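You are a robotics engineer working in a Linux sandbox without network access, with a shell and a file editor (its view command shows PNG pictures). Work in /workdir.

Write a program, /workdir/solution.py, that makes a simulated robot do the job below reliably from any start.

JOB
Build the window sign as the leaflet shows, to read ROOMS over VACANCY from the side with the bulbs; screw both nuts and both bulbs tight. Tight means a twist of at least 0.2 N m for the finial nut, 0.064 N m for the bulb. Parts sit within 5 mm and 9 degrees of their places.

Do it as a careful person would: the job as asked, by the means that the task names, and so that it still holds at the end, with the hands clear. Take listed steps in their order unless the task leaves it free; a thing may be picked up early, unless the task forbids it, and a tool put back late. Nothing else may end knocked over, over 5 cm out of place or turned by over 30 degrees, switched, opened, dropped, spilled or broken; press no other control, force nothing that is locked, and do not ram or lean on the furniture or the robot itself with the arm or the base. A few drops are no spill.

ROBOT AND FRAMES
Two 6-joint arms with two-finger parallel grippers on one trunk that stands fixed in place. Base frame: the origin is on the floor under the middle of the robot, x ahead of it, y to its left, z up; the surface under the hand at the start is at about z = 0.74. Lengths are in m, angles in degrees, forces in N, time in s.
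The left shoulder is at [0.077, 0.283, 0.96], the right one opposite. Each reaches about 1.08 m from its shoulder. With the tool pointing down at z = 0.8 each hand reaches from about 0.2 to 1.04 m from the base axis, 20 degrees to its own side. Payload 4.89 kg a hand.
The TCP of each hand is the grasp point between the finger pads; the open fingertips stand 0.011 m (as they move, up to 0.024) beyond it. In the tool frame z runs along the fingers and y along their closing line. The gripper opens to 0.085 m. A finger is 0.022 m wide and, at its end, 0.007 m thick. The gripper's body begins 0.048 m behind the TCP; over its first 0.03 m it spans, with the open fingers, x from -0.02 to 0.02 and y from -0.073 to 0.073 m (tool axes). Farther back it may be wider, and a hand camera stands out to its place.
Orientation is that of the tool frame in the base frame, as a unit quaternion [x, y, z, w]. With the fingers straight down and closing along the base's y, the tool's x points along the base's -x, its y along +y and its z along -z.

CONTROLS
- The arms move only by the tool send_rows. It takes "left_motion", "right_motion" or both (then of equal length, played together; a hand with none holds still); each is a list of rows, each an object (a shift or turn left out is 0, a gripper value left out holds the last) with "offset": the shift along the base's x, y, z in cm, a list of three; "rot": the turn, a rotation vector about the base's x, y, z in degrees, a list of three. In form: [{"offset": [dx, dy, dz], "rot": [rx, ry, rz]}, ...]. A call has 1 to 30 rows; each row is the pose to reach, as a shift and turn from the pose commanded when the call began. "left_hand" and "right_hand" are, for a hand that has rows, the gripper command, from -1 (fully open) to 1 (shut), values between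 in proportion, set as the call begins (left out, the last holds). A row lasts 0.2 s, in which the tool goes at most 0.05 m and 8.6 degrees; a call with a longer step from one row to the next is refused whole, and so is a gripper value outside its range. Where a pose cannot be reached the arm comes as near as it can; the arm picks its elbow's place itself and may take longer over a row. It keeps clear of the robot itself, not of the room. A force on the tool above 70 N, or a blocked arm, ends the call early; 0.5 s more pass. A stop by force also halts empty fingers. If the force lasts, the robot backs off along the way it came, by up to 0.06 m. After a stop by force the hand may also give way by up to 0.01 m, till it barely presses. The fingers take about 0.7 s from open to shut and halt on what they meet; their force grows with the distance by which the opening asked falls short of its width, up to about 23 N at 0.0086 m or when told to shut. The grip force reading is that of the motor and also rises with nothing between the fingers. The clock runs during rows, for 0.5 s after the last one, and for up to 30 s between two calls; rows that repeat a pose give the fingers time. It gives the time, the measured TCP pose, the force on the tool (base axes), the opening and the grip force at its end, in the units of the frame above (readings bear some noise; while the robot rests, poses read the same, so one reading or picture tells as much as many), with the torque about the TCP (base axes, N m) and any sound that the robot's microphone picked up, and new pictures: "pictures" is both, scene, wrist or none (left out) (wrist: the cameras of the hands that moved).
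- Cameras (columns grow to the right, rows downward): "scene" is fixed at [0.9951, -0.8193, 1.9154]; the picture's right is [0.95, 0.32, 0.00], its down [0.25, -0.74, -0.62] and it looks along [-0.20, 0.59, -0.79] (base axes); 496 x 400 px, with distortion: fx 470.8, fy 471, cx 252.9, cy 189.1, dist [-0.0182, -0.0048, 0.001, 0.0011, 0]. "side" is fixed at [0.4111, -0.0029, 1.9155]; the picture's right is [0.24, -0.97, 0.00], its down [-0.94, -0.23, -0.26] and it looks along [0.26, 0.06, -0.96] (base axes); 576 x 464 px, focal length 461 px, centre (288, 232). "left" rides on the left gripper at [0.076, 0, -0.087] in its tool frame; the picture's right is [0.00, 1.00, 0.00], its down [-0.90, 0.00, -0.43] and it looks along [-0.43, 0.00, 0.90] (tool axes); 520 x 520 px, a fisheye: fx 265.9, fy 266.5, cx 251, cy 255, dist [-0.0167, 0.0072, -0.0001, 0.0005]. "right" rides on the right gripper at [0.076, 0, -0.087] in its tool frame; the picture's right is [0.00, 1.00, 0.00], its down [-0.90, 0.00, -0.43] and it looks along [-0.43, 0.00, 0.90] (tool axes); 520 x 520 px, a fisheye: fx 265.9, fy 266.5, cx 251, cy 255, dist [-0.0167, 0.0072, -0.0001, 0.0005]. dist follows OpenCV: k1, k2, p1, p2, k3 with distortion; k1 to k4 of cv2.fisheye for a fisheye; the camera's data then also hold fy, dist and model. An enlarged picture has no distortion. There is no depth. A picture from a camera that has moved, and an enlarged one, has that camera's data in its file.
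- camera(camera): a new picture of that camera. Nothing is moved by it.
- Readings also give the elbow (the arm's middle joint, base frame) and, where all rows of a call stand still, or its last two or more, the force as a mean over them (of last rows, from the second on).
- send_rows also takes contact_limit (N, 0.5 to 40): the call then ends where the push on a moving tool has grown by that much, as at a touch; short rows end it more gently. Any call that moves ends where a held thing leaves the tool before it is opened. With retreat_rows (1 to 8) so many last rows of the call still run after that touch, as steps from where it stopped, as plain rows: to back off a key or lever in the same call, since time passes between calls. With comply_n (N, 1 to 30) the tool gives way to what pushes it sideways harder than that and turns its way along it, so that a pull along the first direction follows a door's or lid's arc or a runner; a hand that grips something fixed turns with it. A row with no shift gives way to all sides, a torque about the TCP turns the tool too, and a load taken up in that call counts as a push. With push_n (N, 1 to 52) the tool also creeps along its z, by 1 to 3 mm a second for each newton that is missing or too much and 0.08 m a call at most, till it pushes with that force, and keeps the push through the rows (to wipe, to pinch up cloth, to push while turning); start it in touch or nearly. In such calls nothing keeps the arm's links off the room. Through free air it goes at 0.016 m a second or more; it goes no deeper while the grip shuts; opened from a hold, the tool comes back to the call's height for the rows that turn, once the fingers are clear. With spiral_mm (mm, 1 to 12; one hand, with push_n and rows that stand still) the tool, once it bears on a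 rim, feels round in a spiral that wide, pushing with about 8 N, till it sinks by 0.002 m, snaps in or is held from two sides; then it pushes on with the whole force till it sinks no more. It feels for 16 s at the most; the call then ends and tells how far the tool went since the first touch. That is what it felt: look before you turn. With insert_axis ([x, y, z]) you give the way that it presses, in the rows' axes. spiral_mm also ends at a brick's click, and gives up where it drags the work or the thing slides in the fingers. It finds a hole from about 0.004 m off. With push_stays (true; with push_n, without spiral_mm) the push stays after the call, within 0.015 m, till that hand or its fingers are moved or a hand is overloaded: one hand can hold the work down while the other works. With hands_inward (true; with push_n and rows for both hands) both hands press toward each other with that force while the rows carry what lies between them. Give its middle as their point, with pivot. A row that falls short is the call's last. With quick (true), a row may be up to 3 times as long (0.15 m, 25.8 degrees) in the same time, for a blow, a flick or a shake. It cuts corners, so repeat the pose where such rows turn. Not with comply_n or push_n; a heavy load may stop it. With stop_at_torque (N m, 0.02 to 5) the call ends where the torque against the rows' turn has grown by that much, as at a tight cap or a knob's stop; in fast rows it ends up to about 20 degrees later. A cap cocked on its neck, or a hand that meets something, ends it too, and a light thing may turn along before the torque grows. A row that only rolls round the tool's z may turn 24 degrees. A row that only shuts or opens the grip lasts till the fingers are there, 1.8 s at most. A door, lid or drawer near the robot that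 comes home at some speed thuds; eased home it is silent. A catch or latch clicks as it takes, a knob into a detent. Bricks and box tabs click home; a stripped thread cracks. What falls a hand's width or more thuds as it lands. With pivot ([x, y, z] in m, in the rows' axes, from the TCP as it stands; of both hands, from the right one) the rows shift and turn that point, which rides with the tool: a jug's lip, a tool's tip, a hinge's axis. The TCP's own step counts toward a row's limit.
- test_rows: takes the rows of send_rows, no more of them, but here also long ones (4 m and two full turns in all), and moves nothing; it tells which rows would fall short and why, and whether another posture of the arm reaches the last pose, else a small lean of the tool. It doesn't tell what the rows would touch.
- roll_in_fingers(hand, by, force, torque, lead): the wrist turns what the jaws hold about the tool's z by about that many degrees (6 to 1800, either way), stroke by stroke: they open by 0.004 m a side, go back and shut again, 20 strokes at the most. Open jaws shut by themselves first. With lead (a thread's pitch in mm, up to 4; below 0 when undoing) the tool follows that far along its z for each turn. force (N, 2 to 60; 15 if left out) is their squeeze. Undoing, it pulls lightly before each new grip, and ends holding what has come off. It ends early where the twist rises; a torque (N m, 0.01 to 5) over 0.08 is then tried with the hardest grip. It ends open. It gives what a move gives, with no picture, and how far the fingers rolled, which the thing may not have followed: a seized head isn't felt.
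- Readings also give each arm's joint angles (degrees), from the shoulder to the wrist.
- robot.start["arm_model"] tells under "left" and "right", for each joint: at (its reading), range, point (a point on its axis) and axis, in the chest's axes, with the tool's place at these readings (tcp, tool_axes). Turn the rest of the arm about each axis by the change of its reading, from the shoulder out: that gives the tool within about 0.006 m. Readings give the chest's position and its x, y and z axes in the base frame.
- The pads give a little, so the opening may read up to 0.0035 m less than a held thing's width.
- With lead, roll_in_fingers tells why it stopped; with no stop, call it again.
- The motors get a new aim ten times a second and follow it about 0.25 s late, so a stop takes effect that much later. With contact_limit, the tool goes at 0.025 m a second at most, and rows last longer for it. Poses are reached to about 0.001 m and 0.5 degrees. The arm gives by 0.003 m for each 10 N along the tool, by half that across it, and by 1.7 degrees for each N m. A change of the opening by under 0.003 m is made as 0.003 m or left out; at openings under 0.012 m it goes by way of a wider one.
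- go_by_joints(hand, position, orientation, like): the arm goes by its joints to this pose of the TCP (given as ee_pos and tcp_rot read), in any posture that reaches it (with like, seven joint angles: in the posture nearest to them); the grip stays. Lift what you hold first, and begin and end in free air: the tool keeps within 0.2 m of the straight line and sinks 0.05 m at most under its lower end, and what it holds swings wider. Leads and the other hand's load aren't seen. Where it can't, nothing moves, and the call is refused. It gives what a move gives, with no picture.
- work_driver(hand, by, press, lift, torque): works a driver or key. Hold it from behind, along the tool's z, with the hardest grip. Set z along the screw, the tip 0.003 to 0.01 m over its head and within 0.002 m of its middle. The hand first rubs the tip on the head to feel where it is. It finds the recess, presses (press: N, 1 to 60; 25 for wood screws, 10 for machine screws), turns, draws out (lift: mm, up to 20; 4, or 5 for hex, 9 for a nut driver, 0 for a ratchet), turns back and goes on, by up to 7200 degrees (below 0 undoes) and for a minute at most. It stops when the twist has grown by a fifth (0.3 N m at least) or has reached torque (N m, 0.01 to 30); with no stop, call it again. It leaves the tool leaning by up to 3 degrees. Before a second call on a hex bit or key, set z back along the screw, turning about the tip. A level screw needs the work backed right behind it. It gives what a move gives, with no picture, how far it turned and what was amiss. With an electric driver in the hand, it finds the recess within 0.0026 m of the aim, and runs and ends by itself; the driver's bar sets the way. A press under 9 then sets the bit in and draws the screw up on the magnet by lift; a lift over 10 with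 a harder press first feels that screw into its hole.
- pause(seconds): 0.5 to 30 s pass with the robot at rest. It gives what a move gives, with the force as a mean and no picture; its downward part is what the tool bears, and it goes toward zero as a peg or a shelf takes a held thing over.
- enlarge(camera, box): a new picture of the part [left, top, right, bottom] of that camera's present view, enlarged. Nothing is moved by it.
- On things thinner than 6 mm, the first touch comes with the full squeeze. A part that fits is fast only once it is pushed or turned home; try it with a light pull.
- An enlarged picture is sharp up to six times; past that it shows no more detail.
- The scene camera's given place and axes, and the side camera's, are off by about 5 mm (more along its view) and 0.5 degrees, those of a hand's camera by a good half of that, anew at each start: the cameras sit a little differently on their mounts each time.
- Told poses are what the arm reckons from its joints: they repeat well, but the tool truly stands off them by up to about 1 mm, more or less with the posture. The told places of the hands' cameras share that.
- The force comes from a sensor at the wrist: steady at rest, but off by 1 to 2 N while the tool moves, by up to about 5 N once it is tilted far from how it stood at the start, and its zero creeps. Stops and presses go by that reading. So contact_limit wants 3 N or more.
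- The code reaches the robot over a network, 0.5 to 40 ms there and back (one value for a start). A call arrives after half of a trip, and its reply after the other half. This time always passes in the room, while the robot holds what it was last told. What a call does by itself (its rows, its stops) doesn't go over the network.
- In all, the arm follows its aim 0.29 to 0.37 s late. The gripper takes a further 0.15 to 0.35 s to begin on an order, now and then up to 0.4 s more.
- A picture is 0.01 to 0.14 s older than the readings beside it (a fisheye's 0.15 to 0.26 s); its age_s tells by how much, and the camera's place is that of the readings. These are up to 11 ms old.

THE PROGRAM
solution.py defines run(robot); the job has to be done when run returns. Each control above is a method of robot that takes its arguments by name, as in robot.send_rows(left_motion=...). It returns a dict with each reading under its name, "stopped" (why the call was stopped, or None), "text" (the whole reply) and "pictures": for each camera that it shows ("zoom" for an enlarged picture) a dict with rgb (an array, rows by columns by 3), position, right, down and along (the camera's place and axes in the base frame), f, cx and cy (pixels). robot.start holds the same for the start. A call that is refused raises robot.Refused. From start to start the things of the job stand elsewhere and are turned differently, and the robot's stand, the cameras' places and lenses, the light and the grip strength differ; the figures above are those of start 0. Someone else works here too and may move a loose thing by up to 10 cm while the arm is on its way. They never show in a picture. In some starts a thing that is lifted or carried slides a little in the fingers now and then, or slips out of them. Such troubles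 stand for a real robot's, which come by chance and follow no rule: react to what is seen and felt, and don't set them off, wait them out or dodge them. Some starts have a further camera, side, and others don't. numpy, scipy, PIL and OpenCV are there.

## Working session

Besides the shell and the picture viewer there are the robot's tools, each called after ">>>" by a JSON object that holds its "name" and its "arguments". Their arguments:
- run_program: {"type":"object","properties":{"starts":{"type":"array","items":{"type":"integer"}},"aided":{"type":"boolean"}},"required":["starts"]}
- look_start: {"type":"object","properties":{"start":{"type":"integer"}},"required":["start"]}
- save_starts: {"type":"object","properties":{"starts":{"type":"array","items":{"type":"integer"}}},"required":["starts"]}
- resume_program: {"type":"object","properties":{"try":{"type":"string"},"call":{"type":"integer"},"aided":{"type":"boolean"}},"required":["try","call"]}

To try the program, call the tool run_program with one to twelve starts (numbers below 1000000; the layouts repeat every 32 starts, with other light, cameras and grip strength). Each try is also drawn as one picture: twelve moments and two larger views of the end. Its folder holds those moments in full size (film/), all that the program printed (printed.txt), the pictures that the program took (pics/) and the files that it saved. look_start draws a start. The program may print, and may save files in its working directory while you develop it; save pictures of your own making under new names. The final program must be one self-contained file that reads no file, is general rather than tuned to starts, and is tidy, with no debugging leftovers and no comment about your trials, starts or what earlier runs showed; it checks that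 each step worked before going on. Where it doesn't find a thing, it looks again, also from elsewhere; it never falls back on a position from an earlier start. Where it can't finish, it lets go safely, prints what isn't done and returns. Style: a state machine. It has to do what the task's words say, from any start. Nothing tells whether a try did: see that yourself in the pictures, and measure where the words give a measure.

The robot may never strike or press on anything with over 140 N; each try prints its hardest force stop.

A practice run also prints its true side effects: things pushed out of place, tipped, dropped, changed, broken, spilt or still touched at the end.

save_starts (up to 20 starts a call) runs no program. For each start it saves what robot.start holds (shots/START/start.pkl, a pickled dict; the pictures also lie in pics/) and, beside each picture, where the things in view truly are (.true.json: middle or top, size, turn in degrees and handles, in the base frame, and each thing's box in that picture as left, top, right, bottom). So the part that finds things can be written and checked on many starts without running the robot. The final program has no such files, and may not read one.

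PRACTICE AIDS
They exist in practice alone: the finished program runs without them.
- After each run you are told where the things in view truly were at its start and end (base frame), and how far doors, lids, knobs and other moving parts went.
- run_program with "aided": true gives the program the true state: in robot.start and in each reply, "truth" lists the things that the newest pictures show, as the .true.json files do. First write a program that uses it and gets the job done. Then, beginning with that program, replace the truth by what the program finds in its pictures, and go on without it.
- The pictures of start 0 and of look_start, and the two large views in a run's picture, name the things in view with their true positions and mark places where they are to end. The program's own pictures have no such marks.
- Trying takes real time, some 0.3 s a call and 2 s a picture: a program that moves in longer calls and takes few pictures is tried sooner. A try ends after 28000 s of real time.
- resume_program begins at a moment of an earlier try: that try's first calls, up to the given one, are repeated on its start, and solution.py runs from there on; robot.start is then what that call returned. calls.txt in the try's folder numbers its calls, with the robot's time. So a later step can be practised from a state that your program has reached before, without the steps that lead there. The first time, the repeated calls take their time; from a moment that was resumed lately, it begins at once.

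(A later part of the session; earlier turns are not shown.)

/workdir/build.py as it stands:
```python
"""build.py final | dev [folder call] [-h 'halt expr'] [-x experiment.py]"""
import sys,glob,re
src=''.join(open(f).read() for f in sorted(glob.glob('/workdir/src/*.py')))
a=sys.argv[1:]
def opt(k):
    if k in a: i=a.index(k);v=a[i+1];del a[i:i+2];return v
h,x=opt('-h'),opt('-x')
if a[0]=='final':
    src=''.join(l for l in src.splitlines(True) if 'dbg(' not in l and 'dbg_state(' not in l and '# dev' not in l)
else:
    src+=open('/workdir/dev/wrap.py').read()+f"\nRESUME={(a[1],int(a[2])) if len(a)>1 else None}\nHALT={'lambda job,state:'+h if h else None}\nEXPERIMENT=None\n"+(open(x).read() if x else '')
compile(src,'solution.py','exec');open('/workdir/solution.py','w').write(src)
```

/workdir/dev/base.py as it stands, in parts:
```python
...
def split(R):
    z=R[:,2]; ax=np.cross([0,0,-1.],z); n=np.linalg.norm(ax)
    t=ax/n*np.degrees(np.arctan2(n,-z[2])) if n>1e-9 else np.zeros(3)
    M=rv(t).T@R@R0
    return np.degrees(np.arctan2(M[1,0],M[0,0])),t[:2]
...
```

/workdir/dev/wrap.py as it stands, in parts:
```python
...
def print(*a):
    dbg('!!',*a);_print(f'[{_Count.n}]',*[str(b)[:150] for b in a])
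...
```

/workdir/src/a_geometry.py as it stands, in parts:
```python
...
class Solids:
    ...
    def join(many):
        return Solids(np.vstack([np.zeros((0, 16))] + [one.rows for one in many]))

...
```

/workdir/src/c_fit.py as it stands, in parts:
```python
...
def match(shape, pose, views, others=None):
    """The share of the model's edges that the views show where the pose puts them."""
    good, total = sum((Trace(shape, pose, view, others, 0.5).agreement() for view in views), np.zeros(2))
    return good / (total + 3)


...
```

```bash
cd /workdir && sed -n 1,45p src/h_job.py && sed -n 314,420p src/h_job.py
```

```text
# ---------------------------------------------------------------- the job

WORD, SPARE_LETTER = 'VACANCY', 'O'
STOCK = {'foot': 1, 'leaflet': 1, 'board': 1, 'stand': 1, 'rail': 1, 'rack': 2, 'holder': 1,
         'tile': 8, 'pillar': 2, 'nut': 2, 'bulb': 2}
NEEDED = {'foot': 1, 'leaflet': 1, 'board': 1, 'rail': 1, 'tile': 7, 'pillar': 2, 'nut': 2, 'bulb': 2}
RAIL_BOTTOM = FOOT_TOP + PILLAR_HEIGHT

# Above its final place: where a part first meets its seat, and where it comes to rest before any screwing.
ENTRY = {'bulb': 13.0, 'tile': 9.3, 'pillar': 98.0, 'rail': 32.0, 'nut': 12.0, 'board': 9.0}
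LOOSE = {'bulb': 8.0, 'nut': 7.3}

# For screwing: the pitch, the most and the least torque to ask (N m), the fingertips' height and the part's width.
Thread = collections.namedtuple('Thread', 'pitch torques tips width')
THREADS = {'bulb': Thread(2.5, (0.13, 0.1), 24.0, 25.0), 'nut': Thread(1.25, (0.32, 0.23), 3.0, 26.9)}

# Patches of one arm's half of the table and the directions from which they are surveyed.
SURVEY = [((640, 480), (-0.4, 0)), ((900, 480), (-0.5, 0)), ((900, 150), (-0.5, 0)), ((640, 150), (-0.3, 0)),
          ((610, 150), (0.3, 0.3)), ((900, 150), (0, 0.3)), ((900, 480), (0, -0.3)), ((610, 480), (0.3, -0.3))]

MOST_STATES, MOST_SETBACKS, MOST_SURVEYS = 600, 25, 4

# Sideways offsets of the attempts at a seat, along the pads and across them.
ATTEMPTS = [(0, 0), (0, 0), (2, 0), (-2, 0), (0, 2), (0, -2)]


class GiveUp(Exception):
    """The job cannot be finished."""


# A step fails by a setback, or by a reckoning that is left with nothing to work on.
TROUBLES = (Setback, ValueError, LookupError)


class Seat:
    """A place on the foot for a part; the foot's x is the reader's right and its -y the side with the bulbs."""

    def __init__(self, kind, at, letter=None):
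        self.kind, self.pose, self.letter = kind, frame(at), letter
        self.part, self.done, self.play = None, False, 3.0 if kind in THREADS else 4.5

    def __str__(self):
        side = ('left ', '', 'right ')[int(np.sign(self.pose[0, 3])) + 1]
        return f'tile {self.letter}' if self.letter else side + self.kind

class Job(Bench):
    """The state machine: each state is a method that gives the next state, or None at the end."""

    def __init__(self, robot):
        super().__init__(robot)
        self.steps = leaflet_steps()
        self.part, self.seat, self.move, self.goal, self.sightings, self.drags = None, None, None, None, [], []
        self.surveys, self.attempts, self.setbacks, self.calibrated, self.checked = 0, 0, 0, False, False

    def run(self, state):
        """Go from state to state; whatever goes wrong in one leads to recover."""
        for _ in range(MOST_STATES):
            try:
                dbg_state(self, state)
                state = state()
            except TROUBLES as trouble:
                print(f'{state.__name__}: {trouble}')
                if not isinstance(trouble, Setback): dbg(traceback.format_exc())
                self.setbacks += 1
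                state = self.recover
            if state is None:
                return
            if self.setbacks > MOST_SETBACKS:
                break
        raise GiveUp('too many attempts failed')

    @property
    def seats(self):
        return [seat for step in self.steps for seat in step]

    def seat_pose(self, seat):
        """Where a part comes to rest in the seat, before any screwing."""
        if seat.kind == 'board':
            return self.all('rail')[0].pose @ frame((0, 0, RAIL_HEIGHT - ENTRY['board']))
        return shifted(self.foot.pose @ seat.pose, LOOSE.get(seat.kind, 0) * Z)

    def base(self, seat):
        """The thing that the seat is on."""
        return self.all('rail')[0] if seat.kind == 'board' else self.foot

    def station(self, seat, foot):
        """Where the TCP is while it screws the seat's part down."""
        thread = THREADS[seat.kind]
        return carry(foot, seat.pose[:3, 3] + (thread.tips + tip_reach(thread.width)) * Z)

    def open_seats(self, part):
        """The empty seats that take this part."""
        return [seat for seat in self.seats if seat.kind == part.kind and not seat.part and seat.letter == part.letter]

    # Planning

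    def ways(self, kind, start, goals, things):
        """The cheapest move of a thing from a pose into one of the seats, with that seat."""
        space, options = Space(things), []
        for arm in self.arms:
            taking = Holds(arm, kind, start, grips(kind), space)
            for seat in goals:
                leaving = Holds(arm, kind, self.seat_pose(seat), grips(kind), space, ENTRY[kind] + 30)
                options.append((best_move(taking, leaving), seat))
        return min((option for option in options if option[0]), key=lambda option: option[0].cost, default=(None, None))

    def way_aside(self, part, rests, seats=(), reserved=()):
        """A move of the part to a clear spot from which, if seats are given, it can go into one of them."""
        things, options = self.but(part), grips(part.kind)
        space, clear = Space(things), Space(things + list(reserved))
        taking = [Holds(arm, part.kind, part.pose, options, space) for arm in self.arms]
        seating = [Holds(arm, part.kind, self.seat_pose(seat), options, space, ENTRY[part.kind] + 30)
                   for arm in self.arms for seat in seats]
        for rest in rests:
            found = []
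            for pose in free_poses(rest, part.kind, clear, self.table, part.middle):
                there = {arm: Holds(arm, part.kind, pose, options, space) for arm in self.arms}
                first = cheapest(best_move(holds, there[holds.arm]) for holds in taking)
                second = first and cheapest(best_move(there[holds.arm], holds) for holds in seating)
                if second or first and not seats:
                    found.append(first._replace(cost=first.cost + (second.cost if second else 0)))
                if len(found) >= 8:
                    break
            if found:
                return cheapest(found)
        return None

    def way_across(self, part):
        """A way to pick up the part such that the other hand can take it over by a more upright grip."""
        space, options, moves = Space(self.but(part)), grips(part.kind), []
        for arm in self.arms:
            holds = Holds(arm, part.kind, part.pose, options, space)
            for index, grip in enumerate(options):
                cost, start = holds.best(index)
                moves.append(Move(cost + grip.cost, arm, start, grip, None))
        moves = sorted((move for move in moves if move.cost < np.inf), key=lambda move: move.cost)
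        return next((move for move in moves[:40] if exchange(move.arm, move.grip, part.kind, Space([]))), None)

    def ways_out(self, part, space):
        """Level paths on which a part can slide to where a hand can take it, the shortest and widest first."""
        def in_reach(shift):
            pose, options = shifted(part.pose, shift), grips(part.kind)
            taking = (Holds(arm, part.kind, pose, options, space) for arm in self.arms)
            return (on_table(part.kind, pose, self.table)
                    and any(holds.best(index)[0] < np.inf for holds in taking for index in range(len(options))))

        steps, body = sorted(grid((-5, 0, 5), (-5, 0, 5), [0]), key=length), part.shape.solids
        paths, seen, least = [(0.0, [(0, 0, 0)])], set(), min(space.gap(body, part.pose), 0) - 1
        while paths and paths[0][0] < 900:
            cost, path = heapq.heappop(paths)
            end = np.array(path[-1])
            if length(end) > 35 and not (end % 15).any() and all(in_reach(end + 1.2 * step) for step in steps[:5]):
```

```bash
cd /workdir && sed -n 900,1053p src/h_job.py
```

```text
            yaws, arm = max(((turning_room(arm, station, thread.width, Space(things)), arm) for arm in self.arms),
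                            key=lambda option: (len(option[0]), station[1] * option[1].side))
            if len(yaws) >= 8:
                break
        sweep = [open_hand(thread.width).moved(frame(station, tool_rotation(yaw))) for yaw in yaws]
        if len(yaws) < 6 or Space(self.but(part)).gap(Solids.join(sweep), frame()) < 3:
            state = self.clear_away(sweep)
            if not state:
                raise Setback(f'there is no room to turn the {seat}')
            return state
        self.use(arm)
        self.travel(arm, frame(station + HOVER * Z, tool_rotation(yaws[0])), thread.width + FINGER_ROOM)
        middle = part.middle
        if not self.refit(part, [arm.look(part.hull, 12)], 0.35):
            raise Setback(f'the {seat} is not where it was')
        part.pose, shift = shifted(part.pose, middle - part.middle), (part.middle - middle) * (1, 1, 0)
        self.shift_foot(shifted(self.foot.pose, shift))
        start = frame(self.station(seat, self.foot.pose), tool_rotation(yaws[0]))
        self.go(arm, start, rest=1, contact_limit=8)
        dbg('  screw', arm.name, yaws[0], yaws[-1])
        left = middle[2] - carry(self.foot.pose @ seat.pose, part.shape.middle)[2]
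        tight = self.screw(arm, thread, yaws[0] - yaws[-1] - 30, 360 * max(left, 0) / thread.pitch)
        self.go(arm, shifted(start, HOVER * Z), step=15, rest=2)
        pose, height = self.examine_seat(seat, part)
        if height > seat.play or not tight:
            if height > LOOSE[seat.kind] - 1.5 and part.setbacks >= 1:
                self.lose(part, pose)
            raise Setback(f'the {seat} is not tight yet')
        part.pose, seat.done = self.foot.pose @ seat.pose, True
        return self.choose

    def screw(self, arm, thread, stroke, due):
        """Roll the part between the fingers; tells whether the twist rose to the torque asked.

        Past the angle at which the part is due to be down, less and less is asked, since a weak grip slips first.
        """
        start, rolled = arm.aim, 0.0
        while rolled < due + 1100:
            torque = float(np.interp(rolled, (due, due + 550), thread.torques))
            reply = arm.call('roll_in_fingers', hand=arm.name, by=stroke, force=15, torque=torque, lead=thread.pitch)
            arm.aim, rolled = arm.pose, rolled + max(reply['fingers rolled'], 20)
            if reply['stopped']: dbg('  rolled', rolled, due, torque, reply['fingers rolled'], reply['stopped'], arm.width, arm.pose[:3, 3] - start[:3, 3], yaw_and_lean(arm.pose))
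            self.go(arm, start, width=thread.width + FINGER_ROOM)
            if reply['stopped']:
                return 'torque asked' in reply['stopped']
        return False

    def back_off(self, arm):
        """Take a hand that is low or hemmed in up and, at the end of its reach, toward its shoulder."""
        arm.aim = arm.pose
        if not arm.load and arm.width < 20:
            arm.grip(30)
        low = carry(arm.aim, arm.body.corners)[:, 2].min() < TABLE + POST_TOP + 20
        if low or self.space().route(arm, arm.rest) is None:
            inward = unit((arm.shoulder - arm.aim[:3, 3]) * (1, 1, 0))
            goals = [shifted(arm.aim, HOVER * Z + by * inward) for by in (0, 15, 30, -30, 60)]
            arm.move(next(filter(arm.solve, goals), goals[0]), step=5, contact_limit=12)

    def recover(self):
        """Get the hand clear, and look afresh at the place where it went wrong."""
        arm, part, seat = self.arm.other if self.arm.other.load else self.arm, self.part, self.seat
        place, dropped, self.checked = arm.pose[:3, 3], arm.load and not arm.holds, False
        if part:
            part.setbacks += 1
        if dropped:
            arm.load = None
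            self.things.remove(part)
        elif part and not arm.load:
            place = part.middle
        for each in (arm, arm.other):
            self.back_off(each)
        if not self.calibrated:
            return self.take_stock
        if dropped and seat and length((place - self.seat_pose(seat)[:3, 3])[:2]) < 40:
            part.pose = self.seat_pose(seat)
            self.things.append(part)
            return self.inspect
        self.review(place, thorough=True)
        if arm.load:
            if part.setbacks >= 3:
                self.seat = self.goal = part.home = None
            return self.deliver
        return self.inspect if seat and seat.part is part is not None and not seat.done else self.choose

    def faults(self, seats):
        """Look over the sign from both sides; gives the seats whose parts do not sit, with the poses of these."""
        front = self.foot.pose[:3, 1] * 0.7
        for end in (-1, 1):
            views = self.views(carry(self.foot.pose, (end * 100, 0, 80)), [Z - front, Z + front], 380, 125)
            for seat in (seat for seat in seats if (seat.pose[0, 3] > 0) == (end > 0)):
                pose, height = self.gauge(seat, seat.part, views)
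                if height > seat.play:
                    pose, height = self.examine_seat(seat, seat.part)
                if height > seat.play:
                    yield seat, pose

    def reopen(self, seat, pose):
        """Take a seat up again whose part is found at another pose, or not at all."""
        self.part, self.seat = seat.part, seat
        self.lose(self.part, pose)
        raise Setback(f'the {seat} does not sit any more')

    def check_tiles(self):
        """See that all tiles are still in their pockets before the rail shuts them in."""
        for seat, pose in self.faults([seat for seat in self.seats if seat.kind == 'tile']):
            self.reopen(seat, pose)
        self.checked = True
        return self.choose

    def check_sign(self):
        """Look over the finished sign, of which only the board can still be put right, and take the hands away."""
        for seat, pose in self.faults(self.seats):
            if seat.kind == 'board':
                self.reopen(seat, pose)
            seat.done = False
        for arm in self.arms:
            self.park(arm)
        return None

    def put_down(self, arm):
        """Let go of the load on a clear spot or, failing that, on whatever lies under it."""
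        self.seat = self.goal = None
        arm.slid, arm.likeness, self.part = False, 0.0, arm.load
        try:
            set_down = self.deliver()
            set_down()
        except (GiveUp, *TROUBLES) as trouble:
            print(f'put_down: {trouble}')
        if arm.load:
            lowest = carry(arm.aim, arm.body.corners)[:, 2].min()
            arm.move(shifted(arm.aim, (TABLE - lowest) * Z), step=4, contact_limit=4)
            self.release(arm)

    def stop(self):
        """Put down what is held, and take the hands away."""
        for arm in sorted(self.arms, key=lambda arm: not arm.load):
            try:
                if arm.load:
                    self.put_down(arm)
                self.back_off(arm)
                self.park(arm)
            except TROUBLES as trouble:
                print(f'The {arm.name} hand stays where it is: {trouble}')


def run(robot):
    job = Job(robot)
    try:
        job.run(job.take_stock)
    except GiveUp as reason:
        print(f'Stopping: {reason}')
        job.stop()
    undone = [str(seat) for seat in job.seats if not seat.done]
    print('Not done: ' + ', '.join(undone) if undone else 'The sign is built.')
```

```bash
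cd /workdir && python - <<'E'
import glob,re
for d in sorted(glob.glob('runs/03[0167]_start*')):
    L=open(d+'/log.txt').read().split('\n');st='';out=[]
    for l in L:
        if l.startswith('@'): st=l
        if 'insert board' in st:
            m=re.match(r'\s+peck (\d) \[(.*?)\] \[(.*?)\]',l)
            if m: out.append(f'| p{m[1]} yaw {m[3].split()[2]} tilt {m[3].split()[0]},{m[3].split()[1]}')
            m=re.match(r'\s+lowered (\S+)',l)
            if m: out.append('L'+m[1])
            m=re.match(r'\s+height (\S+)',l)
            if m: out.append('h'+m[1])
    print(d[5:],' '.join(out)[:230])
E
```

```text
030_start104 | p0 yaw -0.14 tilt 0.09,0.1 L7.73 L0.83 h1.24
030_start105 | p0 yaw -0.22 tilt -0.03,0.06 L6.20 L1.80 h1.80
030_start106 | p0 yaw 0.18 tilt -0.16,0.09 L1.06 h1.63
030_start107 | p0 yaw 0.22 tilt -0.11,-0.32 L2.17 h0.46
030_start108 | p0 yaw 0.01 tilt 0.05,0.26 L1.67 h2.03
030_start109 | p0 yaw 0.08 tilt 0.2,-0.19 L1.56 h1.47
030_start96 | p0 yaw -0.13 tilt -0.04,-0.15 L1.76 h2.13
030_start97 | p0 yaw -0.27 tilt -0.17,-0.01 L1.92 h1.94
031_start130 | p0 yaw 0.08 tilt 0.4,-0.02 L7.46 L0.96 h1.87
031_start131 | p0 yaw 0.13 tilt 0.31,0.01 L11.04 h11.25 | p1 yaw -0.54 tilt -0.15,-0.04 L0.63 h1.25
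031_start132 | p0 yaw 0.03 tilt 0.33,-0.14 L3.13 h4.07
031_start133 | p0 yaw 0.22 tilt -0.13,-0.09 L0.80 h2.08
031_start134 | p0 yaw 0.07 tilt 0.03,0.05 L1.28 h1.71
031_start135 | p0 yaw 0.24 tilt 0.09,-0.08 L1.64 h-0.06
031_start142 | p0 yaw -0.05 tilt 0.04,0.22 L1.20 h2.16
031_start143 | p0 yaw 0.22 tilt -0.15,-0.14 L2.21 h0.56
036_start160 | p0 yaw -0.04 tilt 0.21,0.36 L0.05 h1.25
036_start162 | p0 yaw 0.22 tilt -0.01,-0.07 L8.60 h9.19 | p1 yaw 0.09 tilt 0.03,0.13 L0.14 h1.40
036_start164 | p0 yaw 0 tilt 0.08,0.28 L0.65 h1.93
036_start167 | p0 yaw 0.07 tilt 0,0.22 L-0.04 h0.55
036_start169 | p0 yaw 0.37 tilt 0.27,-0.35 L2.57 L-1.63 h0.47 | p0 yaw -0.1 tilt 0.37,-0.03 L0.30 h2.16
036_start170 | p0 yaw 0.3 tilt 0.08,-0.01 L-0.09 h0.60
036_start173 | p0 yaw -0.55 tilt 0.08,-0.29 L0.35 h0.22
036_start174 | p0 yaw -0.16 tilt -0.05,-0.02 L-0.31 h1.38
037_start192 | p0 yaw 0.34 tilt -0.01,-0.1 L3.85 h5.70 | p1 yaw 0.23 tilt 0.1,0.28 L4.06 h12.48 | p2 yaw 0.22 tilt -0.03,0.03 L3.68 h4.39 | p3 yaw 0.2 tilt 0.07,0.03 L5.62 L0.22 h1.55
037_start193 | p0 yaw -0.23 tilt 0.1,-0.05 L0.62 h1.55
037_start194 | p0 yaw 0.04 tilt 0.18,-0.18 L0.10 h0.72
037_start195 | p0 yaw -0.18 tilt 0.25,-0.03 L4.57 L1.27 h1.61
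037_start196 | p0 yaw 0.01 tilt 0.1,0.05 L7.19 L2.39 h1.29
037_start197 | p0 yaw -0.09 tilt -0.04,-0.03 L0.13 h1.21
037_start198 | p0 yaw -0.03 tilt 0.25,-0.01 L0.60 h0.75
037_start199 | p0 yaw 0.34 tilt 0.29,0.12 L6.89 L1.39 h1.64
```

```bash
cd /workdir && python build.py final && wc solution.py && awk 'length>120' solution.py | wc -l && python -m pyflakes solution.py 2>&1 | head; python -m py_compile solution.py && grep -n -i "dbg\|dev\b\|INJECT\|traceback\|pickle\|open(\|truth\|start [0-9]\|trial\|run [0-9]" solution.py | head; sed -n 1,60p solution.py
```

```text
  2425  15248 124861 solution.py
0
python3.13: No module named pyflakes
859:    trials = [confirm(kind, guess, views, known) for guess in itertools.islice(guesses, 2 * count + 3 + len(rests))]
860:    trials.sort(key=lambda trial: -trial[1])
861:    if fallen and all(quality < 0.85 for _, quality in trials):
862:        likely = [thing.pose for thing, quality in trials[:4] if quality > 0.1]
863:        trials += [confirm(kind, pose, views, known, askew=True) for pose in (*hints, *likely)]
864:        thing, quality = max(trials, key=lambda trial: trial[1], default=(None, 0))
867:            trials += [confirm(kind, pose, views, known, askew=True) for pose in turned]
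869:    for thing, quality in sorted(trials, key=lambda trial: -trial[1]):
2368:    def reopen(self, seat, pose):
2377:            self.reopen(seat, pose)
"""Build the ROOMS / VACANCY window sign in the order of its leaflet.

Lengths are in millimetres and angles in degrees; poses are 4 x 4 matrices in the base frame.
Every thing is located by fitting a model of its edges to pictures of the hand cameras.
"""
import collections
import functools
import heapq
import itertools

import cv2
import numpy as np
from scipy import ndimage
from scipy.spatial import cKDTree
from scipy.spatial.distance import cdist
from scipy.spatial.transform import Rotation

TABLE = 740.0
X, Y, Z = np.eye(3)


# ---------------------------------------------------------------- geometry

def turn(vector):
    return Rotation.from_rotvec(np.asarray(vector, float), degrees=True).as_matrix()


def turn_of(matrix):
    return Rotation.from_matrix(matrix[:3, :3]).as_rotvec(degrees=True)


def frame(at=(0, 0, 0), rot=None):
    pose = np.eye(4)
    pose[:3, 3] = at
    if rot is not None:
        pose[:3, :3] = rot
    return pose


def shifted(pose, by):
    return frame(pose[:3, 3] + by, pose[:3, :3])


def inverse(pose):
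    return frame(-pose[:3, :3].T @ pose[:3, 3], pose[:3, :3].T)


def carry(pose, points):
    """Points given in the pose's frame, in the frame that the pose is given in."""
    return np.asarray(points, float) @ pose[:3, :3].T + pose[:3, 3]


def length(vectors):
    return np.linalg.norm(vectors, axis=-1)


def unit(vectors):
    return vectors / np.maximum(length(vectors), 1e-9)[..., None]
```

```bash
cd /workdir && cat > dev/lint.py <<'E'
import ast,re,collections
src=open('/workdir/solution.py').read();t=ast.parse(src)
words=collections.Counter(re.findall(r'[A-Za-z_]\w*',src))
for n in ast.walk(t):
    if isinstance(n,(ast.FunctionDef,ast.ClassDef)) and words[n.name]<2 and not n.name.startswith('__'): print('unused def',n.name,n.lineno)
for n in t.body:
    if isinstance(n,ast.Assign):
        for x in ast.walk(n):
            if isinstance(x,ast.Name) and isinstance(x.ctx,ast.Store) and words[x.id]<2: print('unused const',x.id)
    if isinstance(n,(ast.Import,ast.ImportFrom)):
        for a in n.names:
            if words[a.asname or a.name]<2: print('unused import',a.name)
for f in ast.walk(t):
    if isinstance(f,ast.FunctionDef):
        st={x.id for x in ast.walk(f) if isinstance(x,ast.Name) and isinstance(x.ctx,ast.Store)}|{a.arg for a in f.args.args}
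        ld={x.id for x in ast.walk(f) if isinstance(x,ast.Name) and isinstance(x.ctx,ast.Load)}
        u=st-ld-{'_','self'}
        if u: print('unused local',f.name,f.lineno,u)
at=collections.Counter();al=collections.Counter()
for x in ast.walk(t):
    if isinstance(x,ast.Attribute): (at if isinstance(x.ctx,ast.Store) else al)[x.attr]+=1
print('write-only attrs',[a for a in at if not al[a]])
import builtins
defined={x.id for x in ast.walk(t) if isinstance(x,ast.Name) and isinstance(x.ctx,ast.Store)}|{x.name for x in ast.walk(t) if isinstance(x,(ast.FunctionDef,ast.ClassDef))}|{x.arg for x in ast.walk(t) if isinstance(x,ast.arg)}|{(a.asname or a.name) for x in ast.walk(t) if isinstance(x,(ast.Import,ast.ImportFrom)) for a in x.names}|set(dir(builtins))|{x.name for x in ast.walk(t) if isinstance(x,ast.ExceptHandler)}
print('undefined',{x.id for x in ast.walk(t) if isinstance(x,ast.Name)}-defined)
print('longest',sorted(((f.end_lineno-f.lineno,f.name) for f in ast.walk(t) if isinstance(f,ast.FunctionDef)),reverse=True)[:6])
print('no docstring',[f.name for f in ast.walk(t) if isinstance(f,(ast.FunctionDef,ast.ClassDef)) and not ast.get_docstring(f) and f.end_lineno-f.lineno>8])
E
python dev/lint.py; sed -n 850,880p solution.py; grep -n "^\s*#" solution.py | cut -c1-150
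```

```text
write-only attrs ['view']
undefined set()
longest [(34, 'tighten'), (30, 'draw_out'), (29, 'route'), (25, 'insert'), (25, 'deliver'), (24, 'recover')]
no docstring ['foot_shape', 'board_shape', 'box', '__init__', '__init__', 'layer', '__init__']
def find(kind, count, views, known, rests, low, high, least=0.5, hints=()):
    """The things of a kind that the views bear out best between two corners, up to a count, beside the known ones."""
    shape, fallen = SHAPES[kind], rests is FALLEN.get(kind)
    votes = Votes(views, low - shape.radius, high + shape.radius, 6.0 if shape.radius > 60 else 3.0)
    proposals = [(score, Thing(kind, pose)) for rest in rests
                 for score, pose in votes.proposals(shape, rest, yaw_steps(shape, rest, 2.5 * votes.pitch))]
    guesses = (thing.pose for _, thing in sorted(proposals, key=lambda proposal: -proposal[0])
               if ((low < thing.middle[:2]) & (thing.middle[:2] < high)).all()
               and not overlaps(thing, known, 4.0 * fallen) and not hovers(thing, known, 10))
    trials = [confirm(kind, guess, views, known) for guess in itertools.islice(guesses, 2 * count + 3 + len(rests))]
    trials.sort(key=lambda trial: -trial[1])
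    if fallen and all(quality < 0.85 for _, quality in trials):
        likely = [thing.pose for thing, quality in trials[:4] if quality > 0.1]
        trials += [confirm(kind, pose, views, known, askew=True) for pose in (*hints, *likely)]
        thing, quality = max(trials, key=lambda trial: trial[1], default=(None, 0))
        if kind in LONG and 0.3 < quality < 0.9:
            turned = (spun(thing.pose, shape, vector) for vector in (0 * X, 90 * X, 180 * X))
            trials += [confirm(kind, pose, views, known, askew=True) for pose in turned]
    found = []
    for thing, quality in sorted(trials, key=lambda trial: -trial[1]):
        if quality <= least or len(found) == count:
            break
        if not overlaps(thing, known + found, 4.0 * (fallen and quality > 0.7)) and not hovers(thing, known, 10):
            found.append(thing)
    return found


def right_way_round(thing, views, others):
    """Of the thing's pose and its half turns, the one for which most edges speak and fewest against."""
    def evidence(pose):
        good, total = sum(Trace(thing.shape, pose, view, others, 0.5, most=10000).agreement() for view in views)
22:# ---------------------------------------------------------------- geometry
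149:# ---------------------------------------------------------------- models of the things
399:# ---------------------------------------------------------------- pictures and edge fitting
404:# Ranges of log(red / green), log(blue / green) and log(brightness), each counted from the grey of the table.
580:# How far a guess may be off in each shift and turn: for a thing that rests level, and for one that lies any way.
662:# ---------------------------------------------------------------- finding things
667:# How deep one kind may reach into the solids of another; the wooden holders are easily taken for each other.
703:# How each kind is looked for: as it is laid out, and then also as it may have fallen.
896:# ---------------------------------------------------------------- reading
970:# ---------------------------------------------------------------- the arms
1124:# ---------------------------------------------------------------- room to move
1222:# ---------------------------------------------------------------- ways to hold things
1227:# Where the pads may close on each kind: a point, the closing line, the width there and a cost.
1240:# How far beyond such a point the fingertips may go, with a cost; and a pad in square millimetres, from its tip.
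1403:# ---------------------------------------------------------------- the job
1411:# Above its final place: where a part first meets its seat, and where it comes to rest before any screwing.
1415:# For screwing: the pitch, the most and the least torque to ask (N m), the fingertips' height and the part's width.
1419:# Patches of one arm's half of the table and the directions from which they are surveyed.
1425:# Sideways offsets of the attempts at a seat, along the pads and across them.
1433:# A step fails by a setback, or by a reckoning that is left with nothing to work on.
1504:    # Moving
1531:    # Looking
1753:    # Planning
1881:    # States
```

```bash
cd /workdir && grep -n "\.view\b" src/*.py dev/*.py build.py | cut -c1-170; sed -i 's/\btrials\b/checked/g; s/lambda trial: -trial\[1\]/lambda one: -one[1]/g; s/lambda trial: trial\[1\]/lambda one: one[1]/g' src/d_search.py; grep -n "trial" src/*.py; sed -n 45,238p src/h_job.py
```

```text
src/c_fit.py:137:        self.view, self.points, self.weight = view, points[keep], weight[keep]
dev/e1.py:4:        p,R=b.view(arm,X,dist,yaw,lean)
dev/e3.py:5:    p,R=b.view('right',X+[0,0,0.08],0.5,90,90,off=12)
dev/e4.py:4:        p,R=b.view(arm,X,dist,yaw,lean)


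def leaflet_steps():
    """The seats, step by step in the order of the leaflet."""
    ends = (-END, END)
    return [[Seat('bulb', (x, SOCKET_Y, FOOT_TOP + 1)) for x in ends],
            [Seat('tile', (POCKET_PITCH * (k - 3), POST_Y, FOOT_TOP), letter) for k, letter in enumerate(WORD)],
            [Seat('pillar', (x, POST_Y, FOOT_TOP)) for x in ends],
            [Seat('rail', (0, POST_Y, RAIL_BOTTOM))],
            [Seat('nut', (x, POST_Y, RAIL_BOTTOM + RAIL_HEIGHT)) for x in ends],
            [Seat('board', (0, POST_Y, RAIL_BOTTOM + RAIL_HEIGHT - ENTRY['board']))]]


class Bench:
    """The two arms and what is known of the things before them."""

    def __init__(self, robot):
        readings = dict(robot.start)
        self.arms = [Arm(robot, name, readings) for name in ('left', 'right')]
        self.arms[0].other, self.arms[1].other = self.arms[::-1]
        self.arm, self.things, self.table = self.arms[0], [], None

    def all(self, kind):
        return [thing for thing in self.things if thing.kind == kind]

    @property
    def foot(self):
        return self.all('foot')[0]

    def missing(self, kind):
        """How many things of the kind are not accounted for."""
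        return STOCK[kind] - len(self.all(kind))

    def short(self):
        """The kinds of which the job needs more than are accounted for."""
        return [kind for kind, count in NEEDED.items() if len(self.all(kind)) < count]

    def but(self, *left_out):
        """The things that stand or lie, apart from these."""
        left_out += tuple(arm.load for arm in self.arms)
        return [thing for thing in self.things if thing not in left_out]

    def cover(self, thing):
        """The solids that may hide a thing."""
        return solids_of(self.but(thing)).near(thing.middle, thing.shape.radius + 250)

    def space(self):
        """The free room; until the tall leaflet has been found, the hands keep high."""
        return Space(self.but(), ABOVE_LOOSE_THINGS if self.all('leaflet') else TABLE + 270)

    def shift_foot(self, pose):
        """Note a new pose of the foot, and move all that sits on it along."""
        change = pose @ inverse(self.foot.pose)
        for thing in self.things:
            if thing.kind == 'foot' or thing.seat:
                thing.pose = change @ thing.pose

    # Moving

    def go(self, arm, goal, **options):
        """Move straight; anything that stops the arm is a setback."""
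        stopped = arm.move(goal, **options)
        if stopped:
            raise Setback(stopped)

    def travel(self, arm, goal, width=None, within=5.0):
        """Go to the goal by a free way, with the fingers set to a width."""
        way = self.space().route(arm, goal)
        if way is None:
            raise Setback('there is no free way for the hand')
        stopped = arm.follow(way + [goal] * 2, width)
        if stopped or length(arm.pose[:3, 3] - goal[:3, 3]) > within:
            raise Setback(stopped or 'the hand fell short')

    def park(self, arm):
        if length(arm.aim[:3, 3] - arm.rest[:3, 3]) > 20:
            self.travel(arm, arm.rest)

    def use(self, arm):
        """Work with this arm; the other one goes out of the way unless it holds a thing."""
        self.arm = arm
        if not arm.other.load:
            self.park(arm.other)

    # Looking

    def look(self, arm, points, margin=6.0):
        """A picture from where the hand is; its load, and the other hand if that has one, hide part of the view."""
        view = arm.look(points, margin)
        if arm.load:
            view.hand = Solids.join([view.hand, arm.load.shape.solids.grown(1.5).moved(view.tool @ arm.grasp)])
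        if arm.other.load:
            view.hand = Solids.join([view.hand, hand_solids(round(arm.other.width)).grown(3).moved(arm.other.pose)])
        return view

    def watch(self, points, toward, distance, margin=6.0, arms=None):
        """A picture of the points from as near to a direction as an arm can come, or None."""
        points, space = np.reshape(points, (-1, 3)), self.space()
        options = [(cost + 10 * (arm is not self.arm) + 30 * bool(arm.load), arm, pose) for arm in arms or self.arms
                   for cost, pose in space.viewpoints(arm, points, toward, distance)]
        for _, arm, pose in sorted(options, key=lambda option: option[0]):
            if space.route(arm, pose) is not None:
                self.use(arm)
                self.travel(arm, pose, within=np.inf)
                return self.look(arm, points, margin)
        return None

    def views(self, points, towards, distance, margin=6.0, arms=None):
        views = [self.watch(points, toward, distance, margin, arms) for toward in towards]
        return [view for view in views if view]

    def survey(self, turned):
        """Pictures of the whole table, from directions that are turned by so much from the usual ones."""
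        return [view for arm in self.arms for (x, y), toward in SURVEY for view in self.views(
            (x, y * arm.side, TABLE), [turn(turned * Z) @ np.r_[toward, 1] * (1, arm.side, 1)], 450, 225, [arm])]

    def calibrate(self, arm, views):
        """Find the camera's place on the hand from pictures of the foot with the wrist turned all round, if it can."""
        end = max(carry(self.foot.pose, [(-END, 0, 50), (END, 0, 50)]), key=lambda point: point[1] * arm.side)
        views, space = [view for view in views if view.lens is arm.lens], self.space()
        self.use(arm)
        for yaw in (0, 85, -85, 170):
            poses = (arm.watching(end, distance, yaw * arm.side, slant)
                     for slant in (22, 8, -8, -22) for distance in (320, 400))
            pose = next((pose for pose in poses if space.room(arm, pose, arm.body, space.floor) > 20
                         and space.route(arm, pose) is not None), None)
            if pose is not None:
                self.travel(arm, pose)
                views.append(arm.look(end, 90))
        fits = [fit_mount(self.foot.pose @ frame(rot=turn(yaw * Z)), arm.lens, views) for yaw in (0, 180)]
        agreement, self.foot.pose, arm.lens.mount = max(fits, key=lambda option: option[0])
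        dbg('  fits', [one[0] for one in fits])
        dbg('  mount', arm.name, arm.lens.mount[:3, 3] - CAMERA[:3, 3], turn_of(arm.lens.mount @ inverse(CAMERA)), len(views), self.foot.pose[:3, 3], heading(self.foot.pose[:, 0]), match(self.foot.shape, self.foot.pose, views))
        return agreement > 0.55

    def restock(self, views, low, high, kinds=STOCK):
        """Look between two corners for whatever is not accounted for: as it is laid out, then as it may have fallen."""
        for kind in filter(self.missing, kinds):
            corners, least = (low, high), {'foot': 0.1, 'leaflet': 0.3}.get(kind, 0.5)
            if kind == 'stand' and self.all('board'):
                corners = self.all('board')[0].middle[:2] + np.array([[-25], [25]])
            self.things += find(kind, self.missing(kind), views, self.but(), LAID_OUT[kind], *corners, least)
        for kind in filter(self.missing, (kind for kind in kinds if kind in FALLEN)):
            for guess in find(kind, self.missing(kind) + 2, views, self.but(), FALLEN[kind], low, high, 0.25):
                if self.missing(kind):
                    self.things += self.scrutinise(guess)[0]

    def scrutinise(self, guess):
        """The part, as a list of one or none, that close pictures show near a guess, however it lies; with these."""
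        towards = [Z + 0.55 * turn(bearing * Z) @ X for bearing in (60, 300, 180)]
        views, middle = self.views(guess.hull, towards, 250 + guess.shape.radius, 60), guess.middle[:2]
        kind, known = guess.kind, self.but(guess)
        return find(kind, 1, views, known, FALLEN[kind], middle - 45, middle + 45, hints=[guess.pose]), views

    def review(self, centre, thorough=False):
        """Look over a neighbourhood and find again what is no longer where it was; gives the pictures."""
        centre = np.r_[centre[:2], TABLE + 20]
        views = self.views(centre, [(-0.2, 0, 1)], 430, 200)
        near = [thing for thing in self.but() if not thing.seat and thing.solids.distance(centre[None])[0] < 200]
        if not thorough and not any(is_gone(thing, views, self.cover(thing)) for thing in near):
            return views
        views += self.views(centre, [(-0.4, 0.5, 1), (-0.4, -0.5, 1), (0.45, 0, 1)], 430, 200)
        gone = [thing for thing in near if is_gone(thing, views, self.cover(thing))]
        dbg('  gone', [(thing.kind, thing.middle.round()) for thing in gone])
        low, high = np.maximum(centre[:2] - 300, self.table[0]), np.minimum(centre[:2] + 300, self.table[1])
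        if self.foot in gone:
            known = [thing for thing in self.but(*gone) if not thing.seat]
            middle = self.foot.middle[:2]
            for foot in find('foot', 1, views, known, LAID_OUT['foot'], middle - 130, middle + 130, 0.35):
                self.shift_foot(foot.pose)
        self.things = [thing for thing in self.things if thing not in gone or thing.kind in ('foot', 'leaflet')]
        self.restock(views, low, high)
        return views

    def vantage(self, arm, tool, base):
        """The nearest pose, turned like the tool, whose camera sees an end of the foot or rail; with that end."""
        space, skin = self.space(), base.shape.skin[base.shape.skin_normals[:, 2] > 0.9]
        ends = [carry(base.pose, skin[side * skin[:, 0] > 165] + Z) for side in (-1, 1)]
        cover, hand = self.cover(base), Solids(np.delete(arm.body.rows, len(hand_solids(0).rows) - 1, 0)).grown(4)
        span, best = np.arange(-200, 201, 40), (-np.inf, None, None)
        for shift in sorted(grid(span, span, (40, 80, 130, 180)), key=length):
            pose, merit = shifted(tool, shift), -length(shift) / 600
            camera = pose @ CAMERA
            if merit + 0.7 < best[0]:
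                break
            for end in ends:
                seen = angle(end - camera[:3, 3], camera[:3, 2]) < 35
                seen[seen] = ~Solids.join([cover, hand.moved(pose)]).hide(end[seen], camera[:3, 3])
                if merit + min(seen.mean(), 0.7) > best[0] and space.room(arm, pose, arm.body, space.floor - 15) > 15:
                    best = merit + min(seen.mean(), 0.7), pose, end
        if best[1] is None:
            raise Setback(f'the hand cannot look at the {base.kind}')
        return best[1:]
```

```bash
cd /workdir && sed -n 420,745p src/h_job.py
```

```text
            if length(end) > 35 and not (end % 15).any() and all(in_reach(end + 1.2 * step) for step in steps[:5]):
                yield np.array(path)
            for cell in {tuple(end + step) for step in steps} - seen:
                seen.add(cell)
                room = space.gap(body, shifted(part.pose, cell)) - least
                if room > 0:
                    heapq.heappush(paths, (cost + length(cell - end) * (1 + 12 / (room + 1)), path + [cell]))

    def clear_away(self, bodies, keep=()):
        """Plan to take a loose part out of the room that these solids need; gives the next state or None."""
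        body = Solids.join(bodies)
        reserved = [Thing('pillar', frame((x, y, TABLE))) for x, y, z in body.corners if z < ABOVE_LOOSE_THINGS + 20]
        for part in self.movable(*keep):
            if body.distance(part.hull).min() < HAND_ROOM + 6:
                self.move = self.way_aside(part, rests_of(part.kind), reserved=reserved)
                if self.move:
                    self.part, self.seat, self.sightings = part, None, self.close_look(part)
                    return self.pick
        return None

    def movable(self, *kept):
        """The loose parts of the sign; a tile that stands in a rack is left alone."""
        parts = [thing for thing in self.but(*kept) if thing.kind in ENTRY]
        return [part for part in parts if not part.seat and not self.is_racked(part)]

    def is_racked(self, thing):
        racks = solids_of([thing for thing in self.things if thing.kind in HOLDERS])
        return thing.kind == 'tile' and abs(thing.pose[2, 2]) > 0.95 and racks.distance(thing.hull).min() < -4

    def letters_left(self, tile):
        """The letters that a tile can bear, given those that were read on the others."""
        others = [other for other in self.all('tile') if other is not tile]
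        letters = set(collections.Counter(WORD) - collections.Counter(other.letter for other in others))
        if not letters or not any(other.letter == SPARE_LETTER and self.is_racked(other) for other in others):
            letters.add(SPARE_LETTER)
        return letters | {tile.letter} - {None}

    def close_look(self, part, views=()):
        """Fit a loose part to a close picture and read it; gives all the pictures of it."""
        views, flat = list(views), part.kind in FLAT
        for side in (-1, 1) if flat else (0,):
            toward = Z + (0.8 * side * part.pose[:3, 1] * (1, 1, 0) if flat else (-0.35, 0.2, 0))
            views += self.views(part.hull, [toward], 230 + part.shape.radius)
            if not self.refit(part, views, 0.72):
                found, views = self.scrutinise(part)
                if not found:
                    self.things.remove(part)
                    raise Setback(f'the {part.kind} is not where it was')
                part.pose = found[0].pose
            if part.kind == 'tile':
                letter = read_tile(part, views, self.cover(part), self.letters_left(part), 0.35 - 0.08 * part.moves)
                part.letter = letter or part.letter
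                if letter:
                    break
            else:
                part.pose = right_way_round(part, views, self.cover(part))
                if part.kind == 'board' and read_board(part, views, self.cover(part)):
                    break
        return views

    def refit(self, part, views, least):
        """Fit a part to all its pictures, and then to the newest alone; tells whether so many of its edges match."""
        others = self.cover(part)
        guess = levelled(part, others)
        level = part.kind != 'bulb' and np.abs(guess[2, :3]).max() > 0.9995 or guess[2, 2] > 0.999
        pose, _ = fit(part.shape, guess, views, others, (9, 9, 0.5, 0.02, 0.02, 9) if level else (9, 9, 2, 3, 3, 9))
        pose, agreement = fit(part.shape, pose, views[-1:], others, (2, 2, 0.2, 0.02, 0.02, 1), (2, 1.2, 0.7, 0.5))
        dbg_view('refit', views[-1], part.shape, pose, others)  # dev
        dbg('  refit', part.kind, part.middle, carry(pose, part.shape.middle) - part.middle, turn_of(pose @ inverse(part.pose)), agreement, tru(Thing(part.kind, pose)))
        if agreement > least:
            part.pose = pose
        return agreement > least

    # States

    def take_stock(self):
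        """Survey the table until everything that is needed has been found."""
        if self.surveys == MOST_SURVEYS:
            raise GiveUp('not found: ' + ', '.join(self.short() or ['a tile']))
        views = self.survey(70 * self.surveys)
        self.surveys += 1
        if self.table is None:
            for arm in self.arms:
                arm.lens.learn_cast([view for view in views if view.lens is arm.lens])
            self.table = table_top(views)
        self.restock(views, *self.table, ('foot', 'leaflet'))
        if not self.all('foot'):
            return self.take_stock
        self.calibrated = self.calibrated or all(self.calibrate(arm, views) for arm in self.arms[::-1])
        if not self.calibrated:
            self.things.remove(self.foot)
            return self.take_stock
        self.restock(views, *self.table)
        for tile in self.all('tile'):
            if not tile.seat and not tile.letter:
                read_tile(tile, views, self.cover(tile), LETTERS)
        return self.choose

    def choose(self):
        """Take up the first step of the leaflet that is not done."""
        if self.short():
            return self.take_stock
        waiting = next(([seat for seat in step if not seat.done] for step in self.steps
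                        if not all(seat.done for seat in step)), None)
        if not waiting:
            return self.check_sign
        if waiting[0].kind == 'rail' and not self.checked:
            return self.check_tiles
        if not self.within_reach(self.foot.pose, 16):
            return self.draw_foot
        self.seat = next((seat for seat in waiting if seat.part), None)
        if self.seat:
            return self.tighten
        parts = [part for part in self.all(waiting[0].kind)
                 if not part.seat and (not part.letter or self.open_seats(part))]
        if not parts:
            return self.take_stock
        self.part = min(parts, key=self.precedence)
        return self.examine

    def precedence(self, part):
        """Parts that gave no trouble come first, then those that lie on others, then the nearest."""
        trouble = part.setbacks + 2.5 * self.is_racked(part) - 0.5 * (0 < part.moves < 6)
        return trouble, part.hull[:, 2].min() < TABLE + 12, part.middle[0]

    def within_reach(self, foot, bend):
        """Whether an upright hand comes to every thread of a foot at this pose, with the elbow still so bent."""
        stations = [self.station(seat, foot) for seat in self.seats if seat.kind in THREADS]
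        tools = [frame(station + HOVER * Z, tool_rotation(0)) for station in stations]
        return all(any((arm.solve(tool) or [0])[0] > bend for arm in self.arms) for tool in tools)

    def draw_foot(self):
        """Slide the foot toward the robot by as little as brings its threads within reach."""
        foot, loose = self.foot, self.movable()
        riding = [thing for thing in self.things if thing.seat]
        fixed, others = Space(self.but(foot, *loose, *riding)), Space(self.but(foot, *riding))
        slab, options = Solids(foot.solids.rows[:1]), []
        for shift in grid(np.arange(-120, 1, 5), np.arange(-90, 91, 10), [0]):
            if self.within_reach(shifted(foot.pose, shift), 22):
                path = Solids.join([slab.moved(frame(share * shift)) for share in (0.3, 0.65, 1)])
                if path.distance(fixed.points).min() > 8:
                    blockers = sum(path.distance(part.hull).min() < HAND_ROOM + 6 for part in loose)
                    options.append((length(shift) + 40 * blockers, shift, path))
        for _, shift, path in sorted(options, key=lambda option: option[0]):
            move = cheapest(best_move(*(Holds(arm, 'foot', pose, grips('foot'), others)
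                                        for pose in (foot.pose, shifted(foot.pose, shift)))) for arm in self.arms)
            if move:
                dbg('  shift', shift, move.arm.name)
                self.part, self.seat, self.move = foot, None, move
                self.sightings = self.review(foot.middle)
                return self.clear_away([path]) or self.pick
        raise GiveUp('the foot cannot be brought within reach')

    def examine(self):
        """Look at the chosen part and its neighbours."""
        views = self.review(self.part.middle)
        if self.part not in self.things:
            return self.choose
        self.sightings = self.close_look(self.part, views)
        return self.plan

    def plan(self):
        """Find a way into a seat: straight, by way of a clear spot, or after putting right what hinders both."""
        part = self.part
        seats, rests = self.open_seats(part), rests_of(part.kind)
        if part.letter and not seats:
            return self.choose
        if not seats and self.is_racked(part):
            raise Setback('the tile in the rack cannot be read')
        self.move, self.seat = self.ways(part.kind, part.pose, seats, self.but(part))
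        self.move = self.move or self.way_aside(part, rests[:1], seats)
        if self.move:
            dbg('  plan', self.move.arm.name, str(self.seat), self.move.cost, 'pick', yaw_and_lean(self.move.start @ self.move.grip.tool), 'place', self.move.goal[:3, 3], yaw_and_lean(self.move.goal @ self.move.grip.tool), carry(self.move.grip.tool, tip_reach(self.move.grip.width) * Z))
            return self.pick
        move, _ = self.ways(part.kind, part.pose, seats, self.but(part, *self.movable()))
        state = move and self.clear_away([open_hand(move.grip.width).moved(pose @ move.grip.tool)
                                          for pose in (move.start, move.goal)], [part])
        if state:
            return state
        if part.kind in LONG and tilt_of(part.pose) > 40:
            self.move, self.seat = self.way_across(part), seats[0]
        if not self.move:
            self.move, self.seat = self.way_aside(part, rests), None
        dbg('  note plan B', self.move and (self.move.arm.name, self.move.grip.width, self.move.goal is not None and tilt_of(self.move.goal)), tilt_of(part.pose))
        return self.pick if self.move else self.draw_out

    def draw_out(self):
        """Draw a part that the fingers cannot get round into the open, with their tips on its top."""
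        part, space = self.part, Space(self.but(self.part))
        hull = part.hull
        top = hull[np.argmax(hull[:, 2] - 0.7 * length((hull - part.middle)[:, :2]))]
        straight = [np.linspace(0 * X, turn(bearing * Z) @ (45, 0, 0), 10) for bearing in range(0, 360, 15)]
        straight.sort(key=lambda path: 0.1 * path[-1] @ unit(top - (650, 0, TABLE)) - sum(
            space.gap(part.shape.solids, shifted(part.pose, shift)) for shift in path[::3]))
        failed = [way for place, way in self.drags if length(place - part.middle) < 12]
        paths = [path for path in (*itertools.islice(self.ways_out(part, space), 12), *straight)
                 if all(angle(path[-1], way) > 40 for way in failed)]
        arms = sorted(self.arms, key=lambda arm: -arm.side * top[1])
        for path, lean, arm, yaw in itertools.product(paths, (0, 20, 40), arms, range(0, 360, 30)):
            rotation = tool_rotation(yaw, lean * unit(np.cross(top - arm.shoulder, Z)))
            tool = frame(top - tip_reach(0) * rotation[:, 2], rotation)
            stops = (HOVER * Z, path[-1] + HOVER * Z, *path[::-3])
            if all(space.room(arm, shifted(tool, stop), hand_solids(0), TABLE - 15) > 2 for stop in stops):
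                break
        else:
            raise Setback(f'the {part.kind} cannot be reached')
        self.drags.append((part.middle, path[-1]))
        self.use(arm)
        self.travel(arm, shifted(tool, HOVER * Z), 0)
        self.go(arm, shifted(tool, 14 * Z))
        arm.move(shifted(tool, -6 * Z), step=2, contact_limit=4)
        arm.move(shifted(arm.aim, -1.5 * Z), rest=1)
        dbg('  note drag', path[-1], len(path), arm.name, arm.pose[2, 3] - tool[2, 3], arm.reading('force'))
        arm.follow([shifted(arm.aim, shift) for shift in path], contact_limit=10)
        self.go(arm, shifted(arm.aim, HOVER * Z), step=10)
        self.things.remove(part)
        self.review(part.middle + 0.7 * path[-1], thorough=True)
        return self.choose

    def pick(self):
        """Look once more from just above the part, then close the fingers on it."""
        part, arm, grip = self.part, self.move.arm, self.move.grip
        part.pose = min(twins(part.kind, part.pose), key=lambda pose: length(turn_of(pose @ inverse(self.move.start))))
        self.use(arm)
        closing = (part.pose @ grip.tool)[:3, 1]
        above = HOVER * unit(Z - closing[2] * closing)
        self.travel(arm, shifted(part.pose @ grip.tool, above), grip.width + FINGER_ROOM)
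        if not self.refit(part, self.sightings + [arm.look(part.hull)], 0.62 if part.setbacks < 1 else 0.35):
            raise Setback(f'the {part.kind} is not where it was')
        tool = part.pose @ grip.tool
        self.go(arm, shifted(tool, 0.6 * above))
        self.go(arm, tool, rest=1, contact_limit=8)
        self.close_on(arm, grip)
        if part.kind == 'foot':
            return self.slide
        arm.take(part, grip.tool)
        self.attempts = 0
        if part.hull[:, 2].min() < TABLE + 10 and np.abs(part.pose[2, :3]).max() > 0.995:
            part.home = part.pose
        self.go(arm, shifted(tool, 20 * Z), step=7)
        self.go(arm, shifted(tool, HOVER * Z), rest=2)
        self.regard(arm)
        self.goal = self.move.goal
        return self.deliver

    def close_on(self, arm, grip):
        """Shut the fingers, and check by their opening that they have the part."""
        arm.grip(0)
        dbg('  shut', arm.width, arm.reading('force'), arm.reading('grasp_force'))
        if not grip.width - 4 < arm.width < grip.width + 2.5:
            arm.grip(grip.width + FINGER_ROOM)
            raise Setback(f'the fingers missed the {self.part.kind}')

    def slide(self):
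        """Draw the foot over the table by the ridge of its pockets."""
        arm, foot = self.move.arm, self.foot
        before, way = arm.pose, (self.move.goal[:3, 3] - foot.pose[:3, 3]) * (1, 1, 0)
        stopped = arm.move(shifted(arm.aim, way), step=5, rest=2, contact_limit=30)
        arm.grip(self.move.grip.width + FINGER_ROOM)
        self.shift_foot(shifted(foot.pose, (arm.pose[:3, 3] - before[:3, 3]) * (1, 1, 0)))
        self.go(arm, shifted(arm.aim, HOVER * Z))
        views = self.views(foot.hull, [(-0.4, 0.4, 1), (-0.4, -0.4, 1)], 430)
        moved, quality = confirm('foot', foot.pose, views, self.but(foot))
        dbg('  slid', moved.pose[:3, 3] - foot.pose[:3, 3], heading(moved.pose[:, 0]), quality, stopped)
        if stopped or quality < 0.35:
            raise Setback(stopped or 'the foot did not follow the hand')
        self.shift_foot(moved.pose)
        return self.choose

    def deliver(self):
        """Choose where the part goes as it now lies in the fingers: to its seat, the other hand or a clear spot."""
        arm = next(arm for arm in self.arms if arm.load)
        self.use(arm)
        if arm.slid:
            self.glance(arm)
        part, space, held = arm.load, self.space(), [Grip(inverse(arm.grasp), arm.span, 0)]
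        if self.seat:
            rise = ENTRY[part.kind] + 20
            cost, goal = Holds(arm, part.kind, self.seat_pose(self.seat), held, space, rise, SLACK / 2).best(0)
            if cost < np.inf:
                self.goal = inverse(self.base(self.seat).pose) @ goal
                return self.approach
            if part.kind in LONG and exchange(arm, held[0], part.kind, Space([])):
                return self.hand_over
            self.seat = self.goal = None
        as_held = [resting(part.kind, turn_of(frame(rot=DOWN) @ arm.grasp), height) for height in (0, 6)]
        spots = (pose for rest in rests_of(part.kind) + as_held
                 for pose in free_poses(rest, part.kind, space, self.table, part.middle))
        for pose in itertools.chain([pose for pose in (self.goal, part.home) if pose is not None], spots):
            cost, goal = Holds(arm, part.kind, pose, held, space, HOVER, SLACK).best(0)
            if (cost < np.inf and not overlaps(Thing(part.kind, pose), self.but())
                    and space.route(arm, shifted(goal @ held[0].tool, HOVER * Z)) is not None):
                self.goal = goal
                return self.set_down
        raise GiveUp(f'there is nowhere to put the {part.kind}')

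    def hand_over(self):
        """Pass the part to the other hand, which takes it by a more upright grip."""
        giver, taker, part = self.arm, self.arm.other, self.arm.load
        pose, grip = exchange(giver, Grip(inverse(giver.grasp), giver.span, 0), part.kind, Space([]))
        self.travel(giver, pose @ inverse(giver.grasp))
        self.regard(giver)
        tool = part.pose @ grip.tool
        self.travel(taker, tool @ frame(-STAND_OFF * Z), grip.width + FINGER_ROOM)
        try:
            self.go(taker, tool @ frame(-30 * Z))
            self.go(taker, tool, rest=1, contact_limit=6)
            self.close_on(taker, grip)
        except Setback:
            taker.move(tool @ frame(-STAND_OFF * Z), step=15)
            raise
        giver.load, self.arm = None, taker
        taker.take(part, grip.tool)
        giver.grip(giver.span + FINGER_ROOM)
        self.go(giver, giver.aim @ frame(-STAND_OFF * Z), step=15)
        self.regard(taker)
        self.doubt(taker)
        return self.deliver

    def release(self, arm):
        """Let go of the load and lift the hand clear of it."""
        part = arm.load
        part.pose, arm.load = arm.pose @ arm.grasp, None
        arm.grip(arm.span + FINGER_ROOM - 2)
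        self.go(arm, shifted(arm.aim, 20 * Z), step=10)
        self.go(arm, shifted(arm.aim, (HOVER - 20) * Z), rest=2)
```

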